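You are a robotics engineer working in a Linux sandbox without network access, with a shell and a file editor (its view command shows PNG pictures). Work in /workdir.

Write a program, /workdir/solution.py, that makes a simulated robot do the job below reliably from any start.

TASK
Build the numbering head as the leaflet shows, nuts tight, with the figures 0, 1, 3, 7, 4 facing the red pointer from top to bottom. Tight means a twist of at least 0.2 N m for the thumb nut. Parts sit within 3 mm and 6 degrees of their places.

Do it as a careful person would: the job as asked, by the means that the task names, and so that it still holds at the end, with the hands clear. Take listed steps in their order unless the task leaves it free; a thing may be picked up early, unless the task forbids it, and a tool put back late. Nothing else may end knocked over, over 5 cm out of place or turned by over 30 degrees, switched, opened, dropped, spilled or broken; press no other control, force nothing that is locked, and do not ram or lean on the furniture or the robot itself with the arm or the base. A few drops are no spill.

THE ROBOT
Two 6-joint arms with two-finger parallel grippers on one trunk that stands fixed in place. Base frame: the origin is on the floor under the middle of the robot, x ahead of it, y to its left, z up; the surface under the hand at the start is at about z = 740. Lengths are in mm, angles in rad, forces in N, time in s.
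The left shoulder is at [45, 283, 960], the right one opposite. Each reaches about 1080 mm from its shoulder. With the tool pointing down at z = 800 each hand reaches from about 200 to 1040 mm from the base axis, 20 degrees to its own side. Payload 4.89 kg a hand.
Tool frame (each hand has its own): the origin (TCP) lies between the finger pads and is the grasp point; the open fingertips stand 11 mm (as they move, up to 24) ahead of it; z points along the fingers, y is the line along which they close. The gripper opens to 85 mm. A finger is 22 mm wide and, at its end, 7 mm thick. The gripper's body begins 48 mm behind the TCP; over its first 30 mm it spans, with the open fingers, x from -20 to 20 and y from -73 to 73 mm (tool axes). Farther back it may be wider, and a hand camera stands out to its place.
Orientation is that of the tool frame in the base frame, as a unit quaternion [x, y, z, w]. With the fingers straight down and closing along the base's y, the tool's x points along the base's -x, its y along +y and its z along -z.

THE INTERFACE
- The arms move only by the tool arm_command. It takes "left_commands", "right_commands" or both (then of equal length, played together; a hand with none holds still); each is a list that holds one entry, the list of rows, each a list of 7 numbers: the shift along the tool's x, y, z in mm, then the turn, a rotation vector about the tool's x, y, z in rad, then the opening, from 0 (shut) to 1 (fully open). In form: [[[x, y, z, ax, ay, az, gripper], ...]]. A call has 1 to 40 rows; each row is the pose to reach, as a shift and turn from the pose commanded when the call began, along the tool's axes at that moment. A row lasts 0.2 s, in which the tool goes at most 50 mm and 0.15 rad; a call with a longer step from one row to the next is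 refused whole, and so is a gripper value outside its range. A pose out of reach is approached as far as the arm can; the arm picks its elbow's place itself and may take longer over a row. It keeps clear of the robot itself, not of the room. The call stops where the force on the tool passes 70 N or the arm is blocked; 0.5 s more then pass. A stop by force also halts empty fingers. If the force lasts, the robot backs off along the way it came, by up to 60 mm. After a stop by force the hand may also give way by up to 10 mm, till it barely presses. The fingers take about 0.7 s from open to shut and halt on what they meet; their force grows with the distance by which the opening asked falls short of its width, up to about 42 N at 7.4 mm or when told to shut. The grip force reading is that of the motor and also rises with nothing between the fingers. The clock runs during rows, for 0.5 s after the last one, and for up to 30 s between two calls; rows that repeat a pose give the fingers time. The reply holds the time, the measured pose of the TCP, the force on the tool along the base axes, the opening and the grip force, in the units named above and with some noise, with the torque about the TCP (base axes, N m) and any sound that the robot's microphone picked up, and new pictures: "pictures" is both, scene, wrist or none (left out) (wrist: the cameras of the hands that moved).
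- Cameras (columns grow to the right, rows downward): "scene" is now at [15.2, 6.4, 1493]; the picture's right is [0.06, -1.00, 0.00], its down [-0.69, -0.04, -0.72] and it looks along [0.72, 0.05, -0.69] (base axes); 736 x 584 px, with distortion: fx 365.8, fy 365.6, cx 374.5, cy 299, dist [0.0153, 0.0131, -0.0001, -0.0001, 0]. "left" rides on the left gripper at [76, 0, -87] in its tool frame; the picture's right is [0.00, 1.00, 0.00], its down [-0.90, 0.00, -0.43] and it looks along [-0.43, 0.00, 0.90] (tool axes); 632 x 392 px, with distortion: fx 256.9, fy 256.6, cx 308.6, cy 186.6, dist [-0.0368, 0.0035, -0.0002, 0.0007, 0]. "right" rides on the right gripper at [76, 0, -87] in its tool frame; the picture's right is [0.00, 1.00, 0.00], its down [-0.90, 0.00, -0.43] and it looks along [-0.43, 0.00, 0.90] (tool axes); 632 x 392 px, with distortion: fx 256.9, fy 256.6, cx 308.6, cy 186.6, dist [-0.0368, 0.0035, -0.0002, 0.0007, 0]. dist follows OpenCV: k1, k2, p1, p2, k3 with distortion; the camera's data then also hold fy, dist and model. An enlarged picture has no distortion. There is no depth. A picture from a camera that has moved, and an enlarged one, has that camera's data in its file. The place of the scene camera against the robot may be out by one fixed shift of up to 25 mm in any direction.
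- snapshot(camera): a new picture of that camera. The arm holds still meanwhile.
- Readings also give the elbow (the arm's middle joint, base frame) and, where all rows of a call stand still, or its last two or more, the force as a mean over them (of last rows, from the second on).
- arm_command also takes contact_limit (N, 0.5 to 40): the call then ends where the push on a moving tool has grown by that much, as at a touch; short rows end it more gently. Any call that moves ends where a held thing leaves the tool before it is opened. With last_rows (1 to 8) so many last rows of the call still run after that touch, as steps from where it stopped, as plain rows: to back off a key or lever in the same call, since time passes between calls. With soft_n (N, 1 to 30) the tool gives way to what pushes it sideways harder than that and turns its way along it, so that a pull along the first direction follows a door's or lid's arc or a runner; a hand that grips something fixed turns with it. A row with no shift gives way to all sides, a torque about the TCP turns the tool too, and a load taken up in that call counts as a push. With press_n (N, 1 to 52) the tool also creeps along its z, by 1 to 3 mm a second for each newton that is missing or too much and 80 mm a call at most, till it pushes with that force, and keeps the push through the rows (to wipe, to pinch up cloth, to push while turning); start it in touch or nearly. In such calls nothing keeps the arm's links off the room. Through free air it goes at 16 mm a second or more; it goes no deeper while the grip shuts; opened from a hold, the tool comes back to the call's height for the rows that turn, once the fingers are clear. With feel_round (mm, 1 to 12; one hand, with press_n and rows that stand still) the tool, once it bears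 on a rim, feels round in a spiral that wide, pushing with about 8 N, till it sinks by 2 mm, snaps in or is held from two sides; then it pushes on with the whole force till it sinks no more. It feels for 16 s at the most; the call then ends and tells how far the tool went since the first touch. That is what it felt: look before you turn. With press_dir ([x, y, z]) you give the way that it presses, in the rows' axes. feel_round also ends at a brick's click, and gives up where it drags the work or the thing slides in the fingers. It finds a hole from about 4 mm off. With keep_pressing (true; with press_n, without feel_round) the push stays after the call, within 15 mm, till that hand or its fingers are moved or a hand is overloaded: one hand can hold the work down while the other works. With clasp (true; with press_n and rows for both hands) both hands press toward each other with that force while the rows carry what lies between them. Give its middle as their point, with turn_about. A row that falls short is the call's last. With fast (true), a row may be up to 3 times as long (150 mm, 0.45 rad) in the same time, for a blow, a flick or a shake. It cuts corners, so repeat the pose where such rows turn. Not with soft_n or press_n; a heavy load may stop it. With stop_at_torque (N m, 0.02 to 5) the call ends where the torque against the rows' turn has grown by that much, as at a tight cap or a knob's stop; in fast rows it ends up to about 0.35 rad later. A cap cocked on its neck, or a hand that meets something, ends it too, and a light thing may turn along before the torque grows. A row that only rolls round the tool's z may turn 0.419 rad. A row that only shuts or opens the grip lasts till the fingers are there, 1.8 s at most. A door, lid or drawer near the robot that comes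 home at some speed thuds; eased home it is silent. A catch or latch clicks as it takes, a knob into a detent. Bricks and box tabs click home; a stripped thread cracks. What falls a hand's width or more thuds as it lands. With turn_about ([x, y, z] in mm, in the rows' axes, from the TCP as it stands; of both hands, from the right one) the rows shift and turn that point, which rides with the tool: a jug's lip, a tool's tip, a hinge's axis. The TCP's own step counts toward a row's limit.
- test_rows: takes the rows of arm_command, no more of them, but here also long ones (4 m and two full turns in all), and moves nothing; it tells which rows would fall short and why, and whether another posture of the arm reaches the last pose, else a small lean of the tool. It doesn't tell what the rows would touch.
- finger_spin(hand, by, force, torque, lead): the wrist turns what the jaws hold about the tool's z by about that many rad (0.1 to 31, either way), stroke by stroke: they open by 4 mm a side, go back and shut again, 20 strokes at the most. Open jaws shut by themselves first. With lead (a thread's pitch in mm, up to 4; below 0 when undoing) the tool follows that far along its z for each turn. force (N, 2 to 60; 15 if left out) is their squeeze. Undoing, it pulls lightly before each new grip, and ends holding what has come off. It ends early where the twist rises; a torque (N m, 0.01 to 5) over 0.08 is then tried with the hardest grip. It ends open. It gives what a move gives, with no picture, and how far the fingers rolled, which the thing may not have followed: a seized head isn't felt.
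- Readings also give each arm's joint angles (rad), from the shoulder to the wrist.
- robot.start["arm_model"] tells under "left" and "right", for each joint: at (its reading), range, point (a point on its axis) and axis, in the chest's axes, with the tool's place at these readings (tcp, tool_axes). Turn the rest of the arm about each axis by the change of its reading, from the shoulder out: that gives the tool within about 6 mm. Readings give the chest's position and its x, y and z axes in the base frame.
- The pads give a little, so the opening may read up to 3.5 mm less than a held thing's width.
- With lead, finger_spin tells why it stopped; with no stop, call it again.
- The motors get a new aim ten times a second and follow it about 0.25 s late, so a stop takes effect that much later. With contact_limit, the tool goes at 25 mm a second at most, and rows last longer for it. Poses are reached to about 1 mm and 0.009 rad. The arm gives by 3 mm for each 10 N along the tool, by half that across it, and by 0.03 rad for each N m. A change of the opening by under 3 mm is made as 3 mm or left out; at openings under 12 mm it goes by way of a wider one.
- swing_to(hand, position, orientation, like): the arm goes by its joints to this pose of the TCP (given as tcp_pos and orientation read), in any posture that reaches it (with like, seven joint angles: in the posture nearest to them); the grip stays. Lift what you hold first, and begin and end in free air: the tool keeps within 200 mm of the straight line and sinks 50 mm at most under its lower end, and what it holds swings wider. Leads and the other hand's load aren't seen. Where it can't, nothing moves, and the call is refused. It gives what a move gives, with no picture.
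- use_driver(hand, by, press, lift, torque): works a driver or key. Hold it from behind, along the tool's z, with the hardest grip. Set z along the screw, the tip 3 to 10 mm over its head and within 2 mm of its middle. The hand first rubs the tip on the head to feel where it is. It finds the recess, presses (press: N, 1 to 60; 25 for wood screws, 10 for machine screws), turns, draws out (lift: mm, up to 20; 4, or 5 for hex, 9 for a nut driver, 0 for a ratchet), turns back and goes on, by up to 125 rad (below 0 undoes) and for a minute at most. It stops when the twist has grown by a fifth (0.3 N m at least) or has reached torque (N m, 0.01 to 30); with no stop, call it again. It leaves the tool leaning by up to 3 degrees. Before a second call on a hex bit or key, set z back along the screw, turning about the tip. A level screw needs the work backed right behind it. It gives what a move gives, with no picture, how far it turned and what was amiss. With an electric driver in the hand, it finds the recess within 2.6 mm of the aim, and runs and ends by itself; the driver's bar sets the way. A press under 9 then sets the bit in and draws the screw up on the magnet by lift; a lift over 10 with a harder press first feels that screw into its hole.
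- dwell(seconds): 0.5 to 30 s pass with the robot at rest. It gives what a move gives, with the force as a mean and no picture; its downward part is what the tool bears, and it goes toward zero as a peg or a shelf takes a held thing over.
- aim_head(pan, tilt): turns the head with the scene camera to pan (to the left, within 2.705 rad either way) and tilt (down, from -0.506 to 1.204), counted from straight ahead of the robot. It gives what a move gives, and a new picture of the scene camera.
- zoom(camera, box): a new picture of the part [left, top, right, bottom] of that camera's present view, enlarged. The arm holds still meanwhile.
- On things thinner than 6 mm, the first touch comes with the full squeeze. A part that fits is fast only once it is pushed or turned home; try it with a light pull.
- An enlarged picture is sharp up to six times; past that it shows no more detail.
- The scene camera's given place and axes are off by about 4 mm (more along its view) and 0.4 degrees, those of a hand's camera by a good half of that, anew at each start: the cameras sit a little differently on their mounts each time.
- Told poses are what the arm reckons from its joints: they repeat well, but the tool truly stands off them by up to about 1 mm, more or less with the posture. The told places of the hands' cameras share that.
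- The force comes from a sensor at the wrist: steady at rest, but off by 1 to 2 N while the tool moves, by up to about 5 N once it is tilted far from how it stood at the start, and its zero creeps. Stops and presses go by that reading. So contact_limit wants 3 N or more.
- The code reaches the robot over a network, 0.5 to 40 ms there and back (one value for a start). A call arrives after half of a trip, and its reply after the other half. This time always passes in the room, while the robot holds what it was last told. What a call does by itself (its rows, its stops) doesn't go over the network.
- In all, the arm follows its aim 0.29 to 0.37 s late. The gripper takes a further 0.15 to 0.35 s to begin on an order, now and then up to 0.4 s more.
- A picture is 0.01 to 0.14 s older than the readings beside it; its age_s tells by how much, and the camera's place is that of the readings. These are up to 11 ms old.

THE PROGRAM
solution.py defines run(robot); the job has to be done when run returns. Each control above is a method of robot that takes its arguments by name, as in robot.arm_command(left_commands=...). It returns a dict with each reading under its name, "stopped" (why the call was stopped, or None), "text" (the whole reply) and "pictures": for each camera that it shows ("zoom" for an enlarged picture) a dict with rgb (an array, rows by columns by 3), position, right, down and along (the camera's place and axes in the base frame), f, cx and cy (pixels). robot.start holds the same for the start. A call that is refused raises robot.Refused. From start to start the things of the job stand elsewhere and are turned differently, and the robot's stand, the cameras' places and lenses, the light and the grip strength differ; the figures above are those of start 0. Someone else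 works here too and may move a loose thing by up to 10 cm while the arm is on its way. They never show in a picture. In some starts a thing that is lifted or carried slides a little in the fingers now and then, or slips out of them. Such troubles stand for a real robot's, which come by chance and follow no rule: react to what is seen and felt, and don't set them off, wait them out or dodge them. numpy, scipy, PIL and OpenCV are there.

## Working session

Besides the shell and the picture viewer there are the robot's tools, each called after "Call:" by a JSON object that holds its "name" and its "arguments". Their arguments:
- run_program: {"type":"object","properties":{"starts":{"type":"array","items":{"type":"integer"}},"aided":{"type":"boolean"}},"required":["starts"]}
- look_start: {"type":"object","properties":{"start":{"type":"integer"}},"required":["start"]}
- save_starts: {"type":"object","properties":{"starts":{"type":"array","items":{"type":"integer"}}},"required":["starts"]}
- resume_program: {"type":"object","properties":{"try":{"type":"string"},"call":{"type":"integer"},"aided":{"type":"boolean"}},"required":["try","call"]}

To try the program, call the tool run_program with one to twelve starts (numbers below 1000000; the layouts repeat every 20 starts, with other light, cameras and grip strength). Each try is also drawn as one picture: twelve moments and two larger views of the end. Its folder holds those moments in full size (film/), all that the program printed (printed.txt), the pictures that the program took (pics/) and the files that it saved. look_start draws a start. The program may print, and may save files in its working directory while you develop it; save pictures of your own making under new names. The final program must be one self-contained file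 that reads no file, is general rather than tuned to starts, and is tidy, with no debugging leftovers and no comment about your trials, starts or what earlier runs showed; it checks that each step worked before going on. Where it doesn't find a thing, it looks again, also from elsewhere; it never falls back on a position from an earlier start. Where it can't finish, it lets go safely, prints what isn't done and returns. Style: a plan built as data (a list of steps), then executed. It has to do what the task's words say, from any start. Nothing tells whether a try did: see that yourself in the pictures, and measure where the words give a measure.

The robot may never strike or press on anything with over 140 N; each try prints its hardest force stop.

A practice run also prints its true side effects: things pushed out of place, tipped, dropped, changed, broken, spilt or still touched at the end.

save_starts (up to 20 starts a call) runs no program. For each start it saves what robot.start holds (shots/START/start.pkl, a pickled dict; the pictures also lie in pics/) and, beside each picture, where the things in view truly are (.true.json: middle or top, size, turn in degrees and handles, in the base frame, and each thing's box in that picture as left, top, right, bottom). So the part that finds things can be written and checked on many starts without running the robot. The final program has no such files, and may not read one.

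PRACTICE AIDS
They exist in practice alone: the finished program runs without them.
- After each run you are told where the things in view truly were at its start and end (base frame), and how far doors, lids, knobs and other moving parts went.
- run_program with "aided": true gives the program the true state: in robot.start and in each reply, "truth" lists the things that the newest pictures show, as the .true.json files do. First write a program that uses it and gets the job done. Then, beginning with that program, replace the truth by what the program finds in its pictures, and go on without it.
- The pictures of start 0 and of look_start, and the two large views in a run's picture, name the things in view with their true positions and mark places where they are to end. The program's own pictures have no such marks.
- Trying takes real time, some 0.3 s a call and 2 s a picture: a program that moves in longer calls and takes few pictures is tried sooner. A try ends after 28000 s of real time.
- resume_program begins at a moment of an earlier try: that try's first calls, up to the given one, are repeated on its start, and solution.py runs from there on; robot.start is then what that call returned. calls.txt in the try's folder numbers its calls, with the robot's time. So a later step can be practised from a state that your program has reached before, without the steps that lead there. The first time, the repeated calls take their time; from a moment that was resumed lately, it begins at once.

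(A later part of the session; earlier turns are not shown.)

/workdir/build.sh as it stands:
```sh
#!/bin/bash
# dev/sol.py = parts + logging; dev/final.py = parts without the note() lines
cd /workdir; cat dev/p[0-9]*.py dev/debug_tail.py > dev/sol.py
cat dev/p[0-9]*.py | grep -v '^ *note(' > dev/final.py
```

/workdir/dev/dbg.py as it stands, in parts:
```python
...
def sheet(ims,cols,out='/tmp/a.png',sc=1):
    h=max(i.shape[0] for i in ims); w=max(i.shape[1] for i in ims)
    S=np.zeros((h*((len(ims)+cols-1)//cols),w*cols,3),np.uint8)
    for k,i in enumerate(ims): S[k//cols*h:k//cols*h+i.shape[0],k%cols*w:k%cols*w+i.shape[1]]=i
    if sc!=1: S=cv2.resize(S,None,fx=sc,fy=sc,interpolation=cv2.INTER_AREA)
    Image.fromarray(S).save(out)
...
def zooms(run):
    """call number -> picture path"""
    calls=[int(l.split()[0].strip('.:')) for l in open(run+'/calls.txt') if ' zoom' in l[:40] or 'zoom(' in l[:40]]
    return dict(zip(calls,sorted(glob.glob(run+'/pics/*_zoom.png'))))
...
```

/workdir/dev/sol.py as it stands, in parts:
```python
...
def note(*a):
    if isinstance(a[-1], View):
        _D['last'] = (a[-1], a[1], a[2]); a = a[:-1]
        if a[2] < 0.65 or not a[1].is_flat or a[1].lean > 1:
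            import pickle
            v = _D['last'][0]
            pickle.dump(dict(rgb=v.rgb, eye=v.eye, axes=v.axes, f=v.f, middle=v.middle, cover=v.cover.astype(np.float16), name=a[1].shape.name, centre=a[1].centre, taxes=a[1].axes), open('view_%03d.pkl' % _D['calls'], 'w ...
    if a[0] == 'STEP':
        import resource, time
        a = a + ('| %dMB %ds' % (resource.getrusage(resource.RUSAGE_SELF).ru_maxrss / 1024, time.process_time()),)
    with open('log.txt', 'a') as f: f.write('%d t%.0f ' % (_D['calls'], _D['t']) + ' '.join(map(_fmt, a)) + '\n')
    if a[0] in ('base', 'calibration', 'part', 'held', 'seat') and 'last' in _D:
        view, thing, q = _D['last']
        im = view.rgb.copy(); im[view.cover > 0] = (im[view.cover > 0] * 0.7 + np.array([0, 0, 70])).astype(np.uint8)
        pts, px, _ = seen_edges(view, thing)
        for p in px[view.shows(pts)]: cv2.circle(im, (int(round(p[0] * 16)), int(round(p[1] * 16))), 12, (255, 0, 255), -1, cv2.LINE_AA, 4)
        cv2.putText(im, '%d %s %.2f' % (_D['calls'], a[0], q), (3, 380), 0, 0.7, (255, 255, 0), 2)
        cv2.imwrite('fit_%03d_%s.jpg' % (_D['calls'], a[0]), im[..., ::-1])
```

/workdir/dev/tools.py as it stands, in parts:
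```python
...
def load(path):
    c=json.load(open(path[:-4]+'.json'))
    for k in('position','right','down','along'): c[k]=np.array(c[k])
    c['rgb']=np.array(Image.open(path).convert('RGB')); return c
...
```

```bash
cd /workdir; sed -i "s/ time.process_time()),)/ time.process_time()),) if 'away' in a[1] else a/" dev/debug_tail.py; ./build.sh; cp dev/sol.py solution.py; python3 -c "import solution"
```

```text
(no output)
```

Call:
{"name": "run_program", "arguments": {"starts": [29,30,31,32,33,36,37,78,39,40]}}

```text
start 29: the program ran to its end; ended at 1027 s after 475 calls; force stops 0; side effects: none; picture: runs/018_start29/film.png
truly, at the start (base frame, mm): numbering head base middle [698.0, 75.0, 805.0], turned 95.0 degrees; spacer ring middle [769.0, -140.0, 758.0], turned -88.0 degrees; figure disc middle [906.0, 135.0, 746.0], turned 107.0 degrees; spacer ring middle [829.0, -139.0, 758.0], turned -88.0 degrees; figure disc middle [671.0, 205.0, 746.0], turned 147.0 degrees; spacer ring middle [889.0, -137.0, 758.0], turned -88.0 degrees; figure disc middle [738.0, 306.0, 746.0], turned -10.0 degrees; spacer ring middle [949.0, -135.0, 758.0], turned -88.0 degrees; figure disc middle [797.0, 183.0, 746.0], turned 108.0 degrees; spacer ring middle [1009.0, -133.0, 758.0], turned -88.0 degrees; figure disc middle [791.0, 550.0, 746.0], turned 127.0 degrees; distance sleeve middle [857.0, -34.0, 795.0], turned -98.0 degrees; top cheek middle [755.0, -27.0, 744.0], turned 92.0 degrees; thumb nut middle [784.0, -318.0, 747.0], turned 25.0 degrees; thumb nut middle [674.0, -268.0, 747.0], turned 68.0 degrees; spacer board middle [889.0, -137.0, 748.0], turned -88.0 degrees
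truly, at the end (base frame, mm): numbering head base middle [697.0, 75.0, 805.0], turned 95.0 degrees; spacer ring middle [711.0, 77.0, 760.0], turned -67.0 degrees; figure disc middle [712.0, 77.0, 841.0], turned 90.0 degrees; spacer ring middle [711.0, 76.0, 778.0], turned -85.0 degrees; figure disc middle [712.0, 76.0, 769.0], turned -49.0 degrees; spacer ring middle [711.0, 77.0, 796.0], turned -64.0 degrees; figure disc middle [711.0, 76.0, 787.0], turned -156.0 degrees; figure disc middle [712.0, 76.0, 823.0], turned 59.0 degrees; figure disc middle [712.0, 77.0, 805.0], turned -14.0 degrees; distance sleeve middle [658.0, 73.0, 803.0], turned -97.0 degrees; top cheek middle [685.0, 75.0, 852.0], turned 95.0 degrees; thumb nut middle [784.0, -318.0, 747.0], turned 25.0 degrees; thumb nut middle [658.0, 72.0, 863.0], turned 63.0 degrees
put on the disc with figure 4: the figure disc can't go to its post as it is held
put on the sleeve: the distance sleeve isn't seen in the fingers
put on the front nut: the thumb nut isn't where it was
put on the front nut: the thumb nut isn't where it was
put on the front nut: the thumb nut isn't where it was
put on the front nut: the thumb nut isn't where it was
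put on the front nut: the thumb nut isn't where it was
put on the front nut: the thumb nut isn't where it was
put on the front nut: the thumb nut isn't where it was
Not done: put on the front nut; tighten the front nut

start 30: the program ran to its end; ended at 890 s after 333 calls; force stops 0; side effects: none; picture: runs/018_start30/film.png
truly, at the start (base frame, mm): numbering head base middle [733.0, 27.0, 805.0], turned 90.0 degrees; spacer ring middle [749.0, -223.0, 758.0], turned -79.0 degrees; figure disc middle [793.0, 284.0, 746.0], turned 57.0 degrees; spacer ring middle [808.0, -211.0, 758.0], turned -79.0 degrees; figure disc middle [861.0, 409.0, 746.0], turned 25.0 degrees; spacer ring middle [867.0, -200.0, 758.0], turned -79.0 degrees; figure disc middle [953.0, 411.0, 746.0], turned -75.0 degrees; spacer ring middle [925.0, -188.0, 758.0], turned -79.0 degrees; figure disc middle [878.0, 492.0, 746.0], turned -84.0 degrees; spacer ring middle [984.0, -177.0, 758.0], turned -79.0 degrees; figure disc middle [717.0, 189.0, 746.0], turned 119.0 degrees; distance sleeve middle [895.0, -25.0, 795.0], turned -79.0 degrees; top cheek middle [868.0, 192.0, 744.0], turned 41.0 degrees; thumb nut middle [1027.0, -306.0, 747.0], turned 50.0 degrees; thumb nut middle [719.0, -86.0, 747.0], turned -155.0 degrees; spacer board middle [867.0, -200.0, 748.0], turned -79.0 degrees
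truly, at the end (base frame, mm): numbering head base middle [733.0, 27.0, 805.0], turned 89.0 degrees; spacer ring middle [747.0, 27.0, 760.0], turned -76.0 degrees; figure disc middle [747.0, 27.0, 787.0], turned -161.0 degrees; spacer ring middle [747.0, 27.0, 778.0], turned -81.0 degrees; figure disc middle [747.0, 27.0, 805.0], turned -18.0 degrees; spacer ring middle [747.0, 27.0, 796.0], turned -81.0 degrees; figure disc middle [747.0, 27.0, 841.0], turned 89.0 degrees; spacer ring middle [747.0, 27.0, 814.0], turned -78.0 degrees; figure disc middle [747.0, 27.0, 823.0], turned 54.0 degrees; spacer ring middle [747.0, 27.0, 832.0], turned -79.0 degrees; figure disc middle [747.0, 27.0, 769.0], turned -54.0 degrees; distance sleeve middle [694.0, 27.0, 803.0], turned -85.0 degrees; top cheek middle [720.0, 27.0, 851.0], turned -90.0 degrees; thumb nut middle [747.0, 27.0, 862.0], turned -13.0 degrees; thumb nut middle [693.0, 28.0, 863.0], turned 162.0 degrees
The numbering head is built and both nuts are tight.

start 31: the program ran to its end; ended at 878 s after 339 calls; force stops 0; side effects: none; picture: runs/018_start31/film.png
truly, at the start (base frame, mm): numbering head base middle [804.0, 45.0, 805.0], turned 88.0 degrees; spacer ring middle [770.0, -184.0, 758.0], turned -90.0 degrees; figure disc middle [721.0, 401.0, 746.0], turned -49.0 degrees; spacer ring middle [830.0, -185.0, 758.0], turned -90.0 degrees; figure disc middle [766.0, 178.0, 746.0], turned 105.0 degrees; spacer ring middle [890.0, -185.0, 758.0], turned -90.0 degrees; figure disc middle [917.0, 189.0, 746.0], turned 80.0 degrees; spacer ring middle [950.0, -185.0, 758.0], turned -90.0 degrees; figure disc middle [836.0, 259.0, 746.0], turned 150.0 degrees;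 spacer ring middle [1010.0, -186.0, 758.0], turned -90.0 degrees; figure disc middle [836.0, 450.0, 746.0], turned -97.0 degrees; distance sleeve middle [921.0, -34.0, 795.0], turned -82.0 degrees; top cheek middle [891.0, -117.0, 744.0], turned 92.0 degrees; thumb nut middle [734.0, -107.0, 747.0], turned -142.0 degrees; thumb nut middle [1026.0, -366.0, 747.0], turned 33.0 degrees; spacer board middle [890.0, -185.0, 748.0], turned -90.0 degrees
truly, at the end (base frame, mm): numbering head base middle [804.0, 45.0, 805.0], turned 88.0 degrees; spacer ring middle [818.0, 44.0, 760.0], turned -78.0 degrees; figure disc middle [817.0, 45.0, 769.0], turned -56.0 degrees; spacer ring middle [817.0, 45.0, 778.0], turned -93.0 degrees; figure disc middle [817.0, 45.0, 787.0], turned -165.0 degrees; spacer ring middle [818.0, 45.0, 796.0], turned -92.0 degrees; figure disc middle [818.0, 45.0, 841.0], turned 88.0 degrees; spacer ring middle [817.0, 45.0, 814.0], turned -67.0 degrees; figure disc middle [817.0, 45.0, 823.0], turned 52.0 degrees; spacer ring middle [818.0, 45.0, 832.0], turned -71.0 degrees; figure disc middle [817.0, 45.0, 805.0], turned -20.0 degrees; distance sleeve middle [764.0, 48.0, 803.0], turned -80.0 degrees; top cheek middle [791.0, 46.0, 851.0], turned 88.0 degrees; thumb nut middle [764.0, 47.0, 863.0], turned -157.0 degrees; thumb nut middle [818.0, 45.0, 862.0], turned -8.0 degrees
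put on the disc with figure 7: the figure disc isn't where it was
The numbering head is built and both nuts are tight.

start 32: the program ran to its end; ended at 872 s after 320 calls; force stops 0; side effects: none; picture: runs/018_start32/film.png
truly, at the start (base frame, mm): numbering head base middle [789.0, 65.0, 805.0], turned -7.0 degrees; spacer ring middle [645.0, -190.0, 758.0], turned -90.0 degrees; figure disc middle [728.0, 296.0, 746.0], turned 29.0 degrees; spacer ring middle [705.0, -189.0, 758.0], turned -90.0 degrees; figure disc middle [667.0, 517.0, 746.0], turned 82.0 degrees; spacer ring middle [765.0, -189.0, 758.0], turned -90.0 degrees; figure disc middle [862.0, 321.0, 746.0], turned 100.0 degrees; spacer ring middle [825.0, -189.0, 758.0], turned -90.0 degrees; figure disc middle [783.0, 186.0, 746.0], turned -39.0 degrees; spacer ring middle [885.0, -189.0, 758.0], turned -90.0 degrees; figure disc middle [814.0, 552.0, 746.0], turned -15.0 degrees; distance sleeve middle [756.0, -104.0, 795.0], turned -65.0 degrees; top cheek middle [679.0, 88.0, 744.0], turned -156.0 degrees; thumb nut middle [790.0, -326.0, 747.0], turned -4.0 degrees; thumb nut middle [1062.0, -199.0, 747.0], turned -152.0 degrees; spacer board middle [765.0, -189.0, 748.0], turned -90.0 degrees
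truly, at the end (base frame, mm): numbering head base middle [789.0, 66.0, 805.0], turned -7.0 degrees; spacer ring middle [787.0, 52.0, 760.0], turned -135.0 degrees; figure disc middle [787.0, 52.0, 787.0], turned 101.0 degrees; spacer ring middle [787.0, 52.0, 778.0], turned -34.0 degrees; figure disc middle [788.0, 52.0, 769.0], turned -153.0 degrees; spacer ring middle [787.0, 52.0, 796.0], turned -39.0 degrees; figure disc middle [788.0, 52.0, 841.0], turned -7.0 degrees; spacer ring middle [787.0, 52.0, 814.0], turned -40.0 degrees; figure disc middle [787.0, 52.0, 805.0], turned -115.0 degrees; spacer ring middle [787.0, 52.0, 832.0], turned -41.0 degrees; figure disc middle [788.0, 51.0, 823.0], turned -43.0 degrees; distance sleeve middle [794.0, 105.0, 803.0], turned -55.0 degrees; top cheek middle [790.0, 79.0, 851.0], turned 173.0 degrees; thumb nut middle [794.0, 105.0, 863.0], turned -21.0 degrees; thumb nut middle [787.0, 52.0, 862.0], turned 172.0 degrees
The numbering head is built and both nuts are tight.

start 33: the program ran to its end; ended at 915 s after 350 calls; force stops 0; side effects: none; picture: runs/018_start33/film.png
truly, at the start (base frame, mm): numbering head base middle [817.0, 73.0, 805.0], turned 108.0 degrees; spacer ring middle [745.0, -235.0, 758.0], turned -104.0 degrees; figure disc middle [690.0, 43.0, 746.0], turned 150.0 degrees; spacer ring middle [803.0, -249.0, 758.0], turned -104.0 degrees; figure disc middle [732.0, 425.0, 746.0], turned -26.0 degrees; spacer ring middle [861.0, -264.0, 758.0], turned -104.0 degrees; figure disc middle [887.0, 279.0, 746.0], turned -17.0 degrees; spacer ring middle [919.0, -279.0, 758.0], turned -104.0 degrees; figure disc middle [740.0, 211.0, 746.0], turned 28.0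 degrees; spacer ring middle [977.0, -293.0, 758.0], turned -104.0 degrees; figure disc middle [895.0, 420.0, 746.0], turned 84.0 degrees; distance sleeve middle [901.0, -129.0, 795.0], turned -82.0 degrees; top cheek middle [828.0, -76.0, 744.0], turned 17.0 degrees; thumb nut middle [1086.0, -189.0, 747.0], turned -170.0 degrees; thumb nut middle [746.0, -109.0, 747.0], turned -156.0 degrees
truly, at the end (base frame, mm): numbering head base middle [817.0, 73.0, 805.0], turned 108.0 degrees; spacer ring middle [830.0, 78.0, 760.0], turned -103.0 degrees; figure disc middle [830.0, 77.0, 769.0], turned -35.0 degrees; spacer ring middle [831.0, 77.0, 778.0], turned -105.0 degrees; figure disc middle [830.0, 77.0, 787.0], turned -144.0 degrees; spacer ring middle [830.0, 77.0, 796.0], turned -104.0 degrees; figure disc middle [830.0, 77.0, 823.0], turned 73.0 degrees; figure disc middle [830.0, 77.0, 805.0], turned 1.0 degrees; figure disc middle [830.0, 77.0, 841.0], turned 109.0 degrees; distance sleeve middle [780.0, 60.0, 803.0], turned -68.0 degrees; top cheek middle [805.0, 69.0, 851.0], turned 109.0 degrees; thumb nut middle [830.0, 77.0, 862.0], turned 130.0 degrees; thumb nut middle [779.0, 60.0, 863.0], turned -166.0 degrees
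put on the top cheek: the top cheek can't go to its post as it is held
The numbering head is built and both nuts are tight.

start 36: the program ran to its end; ended at 842 s after 313 calls; force stops 0; side effects: none; picture: runs/018_start36/film.png
truly, at the start (base frame, mm): numbering head base middle [844.0, -29.0, 805.0], turned -143.0 degrees; spacer ring middle [694.0, -281.0, 758.0], turned -86.0 degrees; figure disc middle [665.0, 277.0, 746.0], turned -20.0 degrees; spacer ring middle [754.0, -278.0, 758.0], turned -86.0 degrees; figure disc middle [647.0, 193.0, 746.0], turned 179.0 degrees; spacer ring middle [813.0, -274.0, 758.0], turned -86.0 degrees; figure disc middle [681.0, -94.0, 746.0], turned 107.0 degrees; spacer ring middle [873.0, -270.0, 758.0], turned -86.0 degrees; figure disc middle [837.0, 158.0, 746.0], turned -94.0 degrees; spacer ring middle [933.0, -266.0, 758.0], turned -86.0 degrees; figure disc middle [843.0, 288.0, 746.0], turned 101.0 degrees; distance sleeve middle [766.0, -182.0, 795.0], turned -103.0 degrees; top cheek middle [721.0, 67.0, 744.0], turned 17.0 degrees; thumb nut middle [607.0, -248.0, 747.0], turned -122.0 degrees; thumb nut middle [1013.0, -254.0, 747.0], turned -171.0 degrees; spacer board middle [813.0, -274.0, 748.0], turned -86.0 degrees
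truly, at the end (base frame, mm): numbering head base middle [844.0, -29.0, 805.0], turned -143.0 degrees; spacer ring middle [835.0, -18.0, 760.0], turned -108.0 degrees; figure disc middle [835.0, -18.0, 787.0], turned -35.0 degrees; spacer ring middle [835.0, -18.0, 778.0], turned -108.0 degrees; figure disc middle [835.0, -18.0, 769.0], turned 72.0 degrees; spacer ring middle [835.0, -18.0, 796.0], turned -110.0 degrees; figure disc middle [835.0, -18.0, 805.0], turned 109.0 degrees; spacer ring middle [835.0, -18.0, 814.0], turned -109.0 degrees; figure disc middle [836.0, -18.0, 823.0], turned -179.0 degrees; figure disc middle [835.0, -18.0, 841.0], turned -143.0 degrees; distance sleeve middle [868.0, -61.0, 803.0], turned -120.0 degrees; top cheek middle [851.0, -39.0, 851.0], turned 37.0 degrees; thumb nut middle [868.0, -61.0, 863.0], turned -125.0 degrees; thumb nut middle [836.0, -18.0, 862.0], turned 134.0 degrees
The numbering head is built and both nuts are tight.

start 37: the program ran to its end; ended at 908 s after 331 calls; force stops 0; side effects: none; picture: runs/018_start37/film.png
truly, at the start (base frame, mm): numbering head base middle [816.0, 16.0, 805.0], turned -127.0 degrees; spacer ring middle [734.0, -207.0, 758.0], turned -92.0 degrees; figure disc middle [821.0, 160.0, 746.0], turned 30.0 degrees; spacer ring middle [794.0, -209.0, 758.0], turned -92.0 degrees; figure disc middle [690.0, 66.0, 746.0], turned -95.0 degrees; spacer ring middle [854.0, -210.0, 758.0], turned -92.0 degrees; figure disc middle [742.0, 340.0, 746.0], turned 150.0 degrees; spacer ring middle [914.0, -212.0, 758.0], turned -92.0 degrees; figure disc middle [907.0, 422.0, 746.0], turned 113.0 degrees; spacer ring middle [974.0, -213.0, 758.0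], turned -92.0 degrees; figure disc middle [770.0, 480.0, 746.0], turned -30.0 degrees; distance sleeve middle [871.0, -119.0, 795.0], turned -75.0 degrees; top cheek middle [776.0, -383.0, 744.0], turned 115.0 degrees; thumb nut middle [925.0, -299.0, 747.0], turned 63.0 degrees; thumb nut middle [840.0, -281.0, 747.0], turned -52.0 degrees; spacer board middle [854.0, -210.0, 748.0], turned -92.0 degrees
truly, at the end (base frame, mm): numbering head base middle [812.0, 17.0, 805.0], turned -126.0 degrees; spacer ring middle [800.0, 24.0, 760.0], turned -91.0 degrees; figure disc middle [800.0, 25.0, 823.0], turned -162.0 degrees; spacer ring middle [800.0, 25.0, 778.0], turned -94.0 degrees; figure disc middle [800.0, 25.0, 769.0], turned 89.0 degrees; spacer ring middle [800.0, 25.0, 796.0], turned -92.0 degrees; figure disc middle [800.0, 25.0, 787.0], turned -17.0 degrees; figure disc middle [800.0, 25.0, 841.0], turned -125.0 degrees; figure disc middle [801.0, 25.0, 805.0], turned 127.0 degrees; distance sleeve middle [844.0, -6.0, 803.0], turned -73.0 degrees; top cheek middle [822.0, 9.0, 851.0], turned 54.0 degrees; thumb nut middle [800.0, 25.0, 862.0], turned 13.0 degrees; thumb nut middle [844.0, -7.0, 863.0], turned -66.0 degrees
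The numbering head is built and both nuts are tight.

start 78: the program ran to its end; ended at 893 s after 340 calls; force stops 0; side effects: none; picture: runs/018_start78/film.png
truly, at the start (base frame, mm): numbering head base middle [782.0, -159.0, 805.0], turned -86.0 degrees; spacer ring middle [703.0, -295.0, 758.0], turned -91.0 degrees; figure disc middle [867.0, 142.0, 746.0], turned 47.0 degrees; spacer ring middle [763.0, -297.0, 758.0], turned -91.0 degrees; figure disc middle [893.0, -30.0, 746.0], turned -74.0 degrees; spacer ring middle [823.0, -298.0, 758.0], turned -91.0 degrees; figure disc middle [768.0, 325.0, 746.0], turned -133.0 degrees; spacer ring middle [883.0, -300.0, 758.0], turned -91.0 degrees; figure disc middle [851.0, 236.0, 746.0], turned -101.0 degrees; spacer ring middle [943.0, -301.0, 758.0], turned -91.0 degrees; figure disc middle [1068.0, 299.0, 746.0], turned -109.0 degrees; distance sleeve middle [933.0, -196.0, 795.0], turned -78.0 degrees; top cheek middle [927.0, -127.0, 744.0], turned 104.0 degrees; thumb nut middle [911.0, -465.0, 747.0], turned 114.0 degrees; thumb nut middle [709.0, -466.0, 747.0], turned 180.0 degrees; spacer board middle [823.0, -298.0, 748.0], turned -91.0 degrees
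truly, at the end (base frame, mm): numbering head base middle [782.0, -159.0, 805.0], turned -86.0 degrees; spacer ring middle [769.0, -160.0, 760.0], turned -92.0 degrees; figure disc middle [769.0, -160.0, 805.0], turned 166.0 degrees; spacer ring middle [768.0, -161.0, 778.0], turned -92.0 degrees; figure disc middle [768.0, -160.0, 823.0], turned -122.0 degrees; spacer ring middle [768.0, -160.0, 796.0], turned -89.0 degrees; figure disc middle [769.0, -160.0, 769.0], turned 130.0 degrees; spacer ring middle [769.0, -160.0, 814.0], turned -92.0 degrees; figure disc middle [768.0, -160.0, 787.0], turned 22.0 degrees; spacer ring middle [768.0, -160.0, 832.0], turned -90.0 degrees; figure disc middle [768.0, -160.0, 841.0], turned -86.0 degrees; top cheek middle [795.0, -158.0, 851.0], turned 94.0 degrees; thumb nut middle [768.0, -160.0, 862.0], turned 61.0 degrees; thumb nut middle [822.0, -156.0, 863.0], turned 178.0 degrees
put on the top cheek: the top cheek isn't where it was
The numbering head is built and both nuts are tight.

start 39: the program ran to its end; ended at 885 s after 326 calls; force stops 0; side effects: none; picture: runs/018_start39/film.png
truly, at the start (base frame, mm): numbering head base middle [738.0, -29.0, 805.0], turned -102.0 degrees; spacer ring middle [756.0, -310.0, 758.0], turned -88.0 degrees; figure disc middle [870.0, -92.0, 746.0], turned -108.0 degrees; spacer ring middle [816.0, -307.0, 758.0], turned -88.0 degrees; figure disc middle [952.0, 270.0, 746.0], turned -1.0 degrees; spacer ring middle [876.0, -305.0, 758.0], turned -88.0 degrees; figure disc middle [827.0, 191.0, 746.0], turned -80.0 degrees; spacer ring middle [936.0, -302.0, 758.0], turned -88.0 degrees; figure disc middle [872.0, 424.0, 746.0], turned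 28.0 degrees; spacer ring middle [996.0, -300.0, 758.0], turned -88.0 degrees; figure disc middle [770.0, 302.0, 746.0], turned -111.0 degrees; distance sleeve middle [876.0, -205.0, 795.0], turned -90.0 degrees; top cheek middle [933.0, -445.0, 744.0], turned 56.0 degrees; thumb nut middle [712.0, -176.0, 747.0], turned -148.0 degrees; thumb nut middle [799.0, -139.0, 747.0], turned 97.0 degrees; spacer board middle [876.0, -305.0, 748.0], turned -88.0 degrees
truly, at the end (base frame, mm): numbering head base middle [738.0, -29.0, 805.0], turned -102.0 degrees; spacer ring middle [724.0, -26.0, 760.0], turned -87.0 degrees; figure disc middle [724.0, -26.0, 823.0], turned -137.0 degrees; spacer ring middle [724.0, -26.0, 778.0], turned -86.0 degrees; figure disc middle [724.0, -26.0, 841.0], turned -101.0 degrees; spacer ring middle [725.0, -27.0, 796.0], turned -87.0 degrees; figure disc middle [725.0, -26.0, 787.0], turned 7.0 degrees; figure disc middle [725.0, -26.0, 805.0], turned 151.0 degrees; figure disc middle [725.0, -26.0, 769.0], turned 115.0 degrees; distance sleeve middle [777.0, -38.0, 803.0], turned -88.0 degrees; top cheek middle [751.0, -31.0, 851.0], turned 78.0 degrees; thumb nut middle [777.0, -37.0, 863.0], turned -160.0 degrees; thumb nut middle [725.0, -26.0, 862.0], turned 53.0 degrees
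The numbering head is built and both nuts are tight.

start 40: the program ran to its end; ended at 857 s after 333 calls; force stops 0; side effects: none; picture: runs/018_start40/film.png
truly, at the start (base frame, mm): numbering head base middle [748.0, -120.0, 805.0], turned -82.0 degrees; spacer ring middle [819.0, -249.0, 758.0], turned -87.0 degrees; figure disc middle [658.0, 210.0, 746.0], turned 67.0 degrees; spacer ring middle [879.0, -246.0, 758.0], turned -87.0 degrees; figure disc middle [772.0, 165.0, 746.0], turned 72.0 degrees; spacer ring middle [939.0, -243.0, 758.0], turned -87.0 degrees; figure disc middle [659.0, 300.0, 746.0], turned -170.0 degrees; spacer ring middle [999.0, -239.0, 758.0], turned -87.0 degrees; figure disc middle [718.0, 32.0, 746.0], turned -57.0 degrees; spacer ring middle [1059.0, -236.0, 758.0], turned -87.0 degrees; figure disc middle [699.0, 493.0, 746.0], turned -139.0 degrees; distance sleeve middle [863.0, -26.0, 795.0], turned -98.0 degrees; top cheek middle [638.0, 104.0, 744.0], turned 155.0 degrees; thumb nut middle [654.0, -322.0, 747.0], turned -171.0 degrees; thumb nut middle [703.0, -353.0, 747.0], turned -111.0 degrees; spacer board middle [939.0, -243.0, 748.0], turned -87.0 degrees
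truly, at the end (base frame, mm): numbering head base middle [748.0, -120.0, 805.0], turned -82.0 degrees; spacer ring middle [735.0, -122.0, 760.0], turned -82.0 degrees; figure disc middle [735.0, -122.0, 769.0], turned 134.0 degrees; spacer ring middle [734.0, -121.0, 778.0], turned -86.0 degrees; figure disc middle [734.0, -122.0, 841.0], turned -82.0 degrees; figure disc middle [734.0, -122.0, 787.0], turned 26.0 degrees; figure disc middle [734.0, -122.0, 823.0], turned -118.0 degrees; figure disc middle [734.0, -122.0, 805.0], turned 170.0 degrees; distance sleeve middle [788.0, -114.0, 803.0], turned -104.0 degrees; top cheek middle [760.0, -119.0, 851.0], turned 98.0 degrees; thumb nut middle [788.0, -114.0, 863.0], turned -175.0 degrees; thumb nut middle [734.0, -122.0, 862.0], turned -159.0 degrees
put on the rear nut: the thumb nut isn't where it was
The numbering head is built and both nuts are tight.
```

```bash
cd /workdir; python3 dev/brief.py runs/018_start29 | cut -c1-600; grep -E "survey" runs/018_start29/log.txt | tail -3 | cut -c1-400; ls runs/018_start29/view*; awk '$1>=345 && $1<=375' runs/018_start29/log.txt | cut -c1-200
```

```text
== runs/018_start29

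0 t0 find the base : b.45 b.62 b.61 
25 t48 bring the base: 
25 t48 ring under 4: p.85 p.62 R(0.0,0.00) g25.9 f1 h.67 d-0.6/-0.6/0 drop48 b.64 s.59 z0.8 s.69 z0.7 
44 t78 disc with 4: p.95 p.95 L(-0.6,0.63) g46.6 f-0 h.91 d0.3/0.1/-0 <<57 the figure disc can't go to its post as it is held>> REST b.61 s.09 z2.2 y-11.5 s.19 z33.5 y14.2 s.08 z2.1 y-13.9 s.21 z41.4 y12.0 p.95 p.99 L(0.2,-0.63) g46.6 f1 h.93 d-0.2/-0.2/-0 drop-0 s.81 z0.2 y0.4 
94 t177 ring under 7: p.80 ANY p.62 R(0.0,0.00) g25.9 f1 h.68 d-0.1/0.3/0 drop28 b.64 s.57 z0.4 s.61 z-0.0 
114 t211 disc with 7: p.90 p.93 L(0.5,0.16) g46.6 f2 h.88 d0.2/0.0/-0 drop19 s.75 z0.1 y1.6 
134 t250 ring under 3: p.69 ANY p.58 R(0.0,0.00) g25.9 f0 h.70 d-0.4/0.1/1 drop9 s.56 z0.6 s.61 z0.5 
154 t284 disc with 3: p.92 p.94 L(-0.3,0.16) g46.6 f0 h.87 d-0.2/0.1/-0 drop1 s.78 z0.4 y0.0 
174 t322 ring under 1: p.64 p.63 R(0.0,0.16) g25.9 f1 h.70 d-0.1/0.1/0 drop8 s.66 z0.1 
193 t355 disc with 1: p.89 p.89 L(0.0,0.00) g46.6 f0 h.85 d-0.2/0.0/-0 drop0 s.73 z0.2 y0.1 
212 t387 ring under 0: p.79 p.84 R(1.1,0.63) g24.1 f1 h.80 d-0.3/0.1/0 drop2 s.71 z0.6 
232 t420 disc with 0: p.89 p.91 L(-0.0,0.00) g46.6 f0 h.89 d-0.3/-0.2/-0 drop0 s.83 z0.1 y0.2 
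251 t450 sleeve: p.79 p.71 R(0.1,0.00) g17.8 f1 h.33 d-3.0/3.7/-1 <<263 the distance sleeve isn't seen in the fingers>> REST s.17 z1.9 s.34 z24.2 s.13 z-0.0 s.24 z10.2 p.92 p.92 L(-1.3,0.00) g17.8 f-0 h.47 d0.8/8.7/2 drop106 FELT27 s.63 z0.3 
302 t536 top cheek: ANY p.57 ANY p.56 R(0.1,0.00) g25.9 f1 b.63 h.64 d-0.2/0.4/0 drop0 s.59 z-0.8 s.62 z-0.8 
322 t579 rear nut: p.78 p.68 R(0.0,0.00) g24.1 f1 b.61 h.57 d-0.3/0.4/1 drop5 FELT-1 b.62 s.18 z1.1 s.19 z0.0 s.80 z-0.4 
347 t620 tighten the re: s.24 z-0.9 s.83 z5.8 spin16 spin16 spin5 s.73 z-1.2 
359 t794 front nut: ANY p.57 ANY p.33 <<365 the thumb nut isn't where it was>> b.59 b.64 s.15 z1.9 s.15 z1.5 s.13 z-0.1 s.13 z5.8 ANY p.55 ANY p.32 <<384 the thumb nut isn't where it was>> b.61 s.11 z0.6 s.14 z0.6 s.15 z-0.3 s.15 z-0.3 ANY p.55 ANY p.32 <<402 the thumb nut isn't where it was>> b.61 s.13 z-0.3 s.16 z-0.2 s.13 z0.7 s.13 z1.5 ANY p.58 ANY p.29 <<420 the thumb nut isn't where it was>> b.61 s.13 z2.3 s.13 z4.0 s.15 z0.5 s.14 z7.0 ANY p.59 ANY p.34 <<438 the thumb nut isn't where it was>> b.60 s.15 z0.6 s.14 z4.1 s.13 z0.5 s.14 z-0.4 ANY p.56 ANY p.33 <<456 the thumb nut isn't where
425 t922 survey base[696.21  75.92 749.29] y4.4 a[ 0.1 -0.1] leaflet[1028.79  132.83  872.16] y-1.4 a[-50.8   1.3] board[ 885.88 -135.36  744.  ] y1.6 a[0. 0.] nut[ 778.99 -320.41  747.  ] y0.3 a[0. 0.]
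443 t958 survey base[696.44  75.93 749.17] y4.4 a[ 0.1 -0.1] leaflet[1026.81  134.    872.16] y0.0 a[-50.8   0. ] board[ 885.88 -135.36  744.  ] y1.6 a[0. 0.] nut[ 778.98 -320.45  747.  ] y0.3 a[0. 0.]
461 t992 survey base[696.51  76.04 749.2 ] y4.4 a[ 0.1 -0.1] leaflet[1026.81  134.    872.16] y0.0 a[-50.8   0. ] board[ 885.88 -135.36  744.  ] y1.6 a[0. 0.] nut[ 778.89 -320.39  747.  ] y0.3 a[0. 0.]
runs/018_start29/view_030.pkl
runs/018_start29/view_100.pkl
runs/018_start29/view_140.pkl
runs/018_start29/view_178.pkl
runs/018_start29/view_180.pkl
runs/018_start29/view_306.pkl
runs/018_start29/view_308.pkl
runs/018_start29/view_363.pkl
runs/018_start29/view_365.pkl
runs/018_start29/view_382.pkl
runs/018_start29/view_384.pkl
runs/018_start29/view_400.pkl
runs/018_start29/view_402.pkl
runs/018_start29/view_418.pkl
runs/018_start29/view_420.pkl
runs/018_start29/view_436.pkl
runs/018_start29/view_438.pkl
runs/018_start29/view_454.pkl
runs/018_start29/view_456.pkl
runs/018_start29/view_472.pkl
runs/018_start29/view_474.pkl
346 t620 base base[697.57  74.7  749.  ] y4.6 a[0.1 0.1] 0.76
347 t620 seat nut[658.26  72.1  869.17] y4.3 a[0.4 0.3] 0.80 nut[657.88  71.78 869.6 ] y4.6 a[0. 0.]
347 t620 STEP tighten the rear nut
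350 t624 base base[697.62  75.21 748.86] y4.6 a[-0.1 -0.1] 0.78
351 t624 seat nut[656.98  72.03 862.07] y3.5 a[-0.4  0. ] 0.24 nut[657.56  71.86 863.  ] y4.6 a[0. 0.]
352 t624 seat nut[658.38  71.72 868.81] y4.4 a[ 0.  -0.2] 0.83 nut[657.56  71.86 863.  ] y4.6 a[0. 0.]
354 t690 spin [657.7  72.1 887.8] ['fingers rolled: 16.005', 'strokes: 7']
355 t754 spin [657.4  72.3 884.5] ['fingers rolled: 16.005', 'strokes: 7']
356 t792 stopped finger_spin the twist at the wrist rose to the torque asked for
356 t792 spin [657.5  72.1 883.4] ['fingers rolled: 5.952', 'strokes: 5', 'stopped: the twist at the wrist rose to the torque asked for']
358 t794 base base[697.38  74.97 748.65] y4.6 a[-0.2  0.2] 0.86
359 t794 seat nut[657.99  71.43 861.84] y3.6 a[0.8 0.1] 0.73 nut[657.16  72.15 863.  ] y4.6 a[0. 0.]
359 t794 STEP put on the front nut
359 t794 grasp right [ 779.48 -321.45  766.76   -1.04    0.16] 44 True
363 t805 plain nut[ 784.83 -317.49  746.66] y-0.3 a[-0.6 -0.3] 0.57 any nut[ 784.9  -317.44  746.67] y0.4 a[-1.3 -0.6] 0.58
363 t805 part nut[ 784.83 -317.49  746.66] y-0.3 a[0. 0.] 0.57
363 t805 grasp right [ 785.37 -318.43  766.76   -1.05    0.16] 44 True
365 t810 plain nut[ 783.38 -315.51  749.13] y-0.4 a[-0.1 -0.1] 0.33 any nut[ 784.41 -317.58  746.71] y-0.2 a[-0.5  2.2] 0.32
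365 t810 part nut[ 783.38 -315.51  749.13] y-0.4 a[0. 0.] 0.33
365 t810 TROUBLE the thumb nut isn't where it was
370 t818 base base[695.69  77.17 749.34] y4.4 a[-0.  -0.3] 0.59
370 t818 survey base[695.69  77.17 749.34] y4.4 a[-0.  -0.3] leaflet[1028.79  132.83  872.16] y-1.4 a[-50.8   1.3] board[ 885.88 -135.36  744.  ] y1.6 a[0. 0.] nut[ 779.06 -320.43  747.  ] y0.3 a[0. 0
373 t826 base base[697.5   77.22 748.88] y4.6 a[ 0.  -0.1] 0.64
374 t826 seat nut[711.    77.7  871.45] y4.9 a[0.5 0.3] 0.15 nut[711.47  78.12 869.6 ] y4.6 a[0. 0.]
375 t826 seat nut[711.11  77.8  871.12] y5.1 a[0.3 0.1] 0.15 nut[711.47  78.12 869.6 ] y4.6 a[0. 0.]
```

```bash
cd /workdir; cat > /tmp/w.py <<'EOF'
import sys; sys.path.insert(0,'/workdir/dev')
from dbg import *
run='/workdir/runs/018_start29'; Z=zooms(run)
ims=[load(Z[n])['rgb'] for n in (365,363,140,308,263)]+[np.array(Image.open(f)) for f in (run+'/fit_365_part.jpg',run+'/fit_263_held.jpg',glob.glob(run+'/fit_29?_held.jpg')[0],run+'/fit_251_seat.jpg')]
sheet(ims,3)
EOF
python3 /tmp/w.py; awk '$1>=245 && $1<=302' runs/018_start29/log.txt | grep -vE " base base|survey"| cut -c1-200
```

```text
246 t445 over [-0.62  0.67 39.07]
247 t448 lowered 835.47 [-0.12  0.17  0.47] [0.4, -0.8, -0.9]
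251 t450 seat disc[711.73  76.56 841.65] y4.6 a[ 0.2 -0.2] 0.83 disc[712.1   76.22 841.5 ] y4.4 a[0. 0.]
251 t450 read 0.77605206 0.31653178 0.37684804
251 t450 STEP put on the sleeve
251 t450 grasp right [855.4  -34.44 828.95   0.03   0.  ] 36 True
255 t461 part sleeve[856.87 -32.67 793.94] y2.8 a[0. 0.] 0.79
255 t461 grasp right [856.87 -32.67 827.89   0.05   0.  ] 36 True
257 t463 part sleeve[856.75 -32.93 794.33] y4.0 a[0. 0.] 0.71
257 t463 grasp right [856.75 -32.93 828.28   0.07   0.  ] 36 True
259 t467 grip [-0.35  0.33 -0.38] 17.80 [0.2, -0.6, 0.7]
263 t472 held sleeve[-3.16 -0.23 37.28] y179.9 a[-1.6  0.4] 0.33 sleeve[-0.12  0.   33.57] y179.9 a[-0.4  0.2]
263 t472 TROUBLE the distance sleeve isn't seen in the fingers
263 t472 rest [689.67 227.98 818.6    0.07   0.01]
265 t476 stopped arm_command stopped in row 1 (right hand): the force on the tool changed by as muc
278 t496 seat sleeve[657.76  71.52 804.93] y4.7 a[-0.1 -0.2] 0.17 sleeve[658.31  72.15 803.  ] y4.5 a[0. 0.]
279 t496 seat sleeve[658.45  71.92 827.16] y4.3 a[-0.2 -0.1] 0.34 sleeve[658.31  72.15 803.  ] y4.5 a[0. 0.]
282 t500 seat sleeve[658.52  71.35 802.99] y5.2 a[0.1 0.6] 0.13 sleeve[658.64  71.1  803.  ] y5.1 a[0. 0.]
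283 t500 seat sleeve[660.05  72.46 813.17] y4.8 a[-2.   0.5] 0.24 sleeve[658.64  71.1  803.  ] y5.1 a[0. 0.]
283 t500 grasp left [694.7  227.7  818.95  -1.32   0.  ] 36 True
286 t505 part sleeve[694.68 224.04 784.19] y-0.4 a[0. 0.] 0.92
286 t505 grasp left [694.68 224.04 818.14  -1.32   0.  ] 36 True
288 t507 part sleeve[694.71 223.78 784.32] y-0.4 a[0. 0.] 0.92
288 t507 grasp left [694.71 223.78 818.27  -1.32   0.  ] 36 True
290 t511 grip [0.29 0.32 0.03] 17.80 [0.3, -1.2, -0.1]
294 t516 held sleeve[ 0.61 -0.05 42.67] y105.3 a[1.9 0.1] 0.47 sleeve[-0.22  0.   33.98] y105.3 a[-0.   0.2]
296 t519 over [ -0.22  -0.53 117.08]
297 t520 stopped arm_command stopped in row 1 (left hand): the force on the tool changed by as much
297 t520 lowered 863.68 [ -0.12  -0.53 105.68] [-0.1, -0.9, -0.7]
298 t533 felt [-0.22  0.17 26.68] None
302 t536 seat sleeve[658.31  72.41 803.3 ] y4.0 a[ 0.1 -0.4] 0.63 sleeve[658.48  71.28 803.  ] y4.6 a[0. 0.]
302 t536 STEP put on the top cheek
302 t536 grasp right [736.35 -31.23 765.33   0.08   0.  ] 44 True
```

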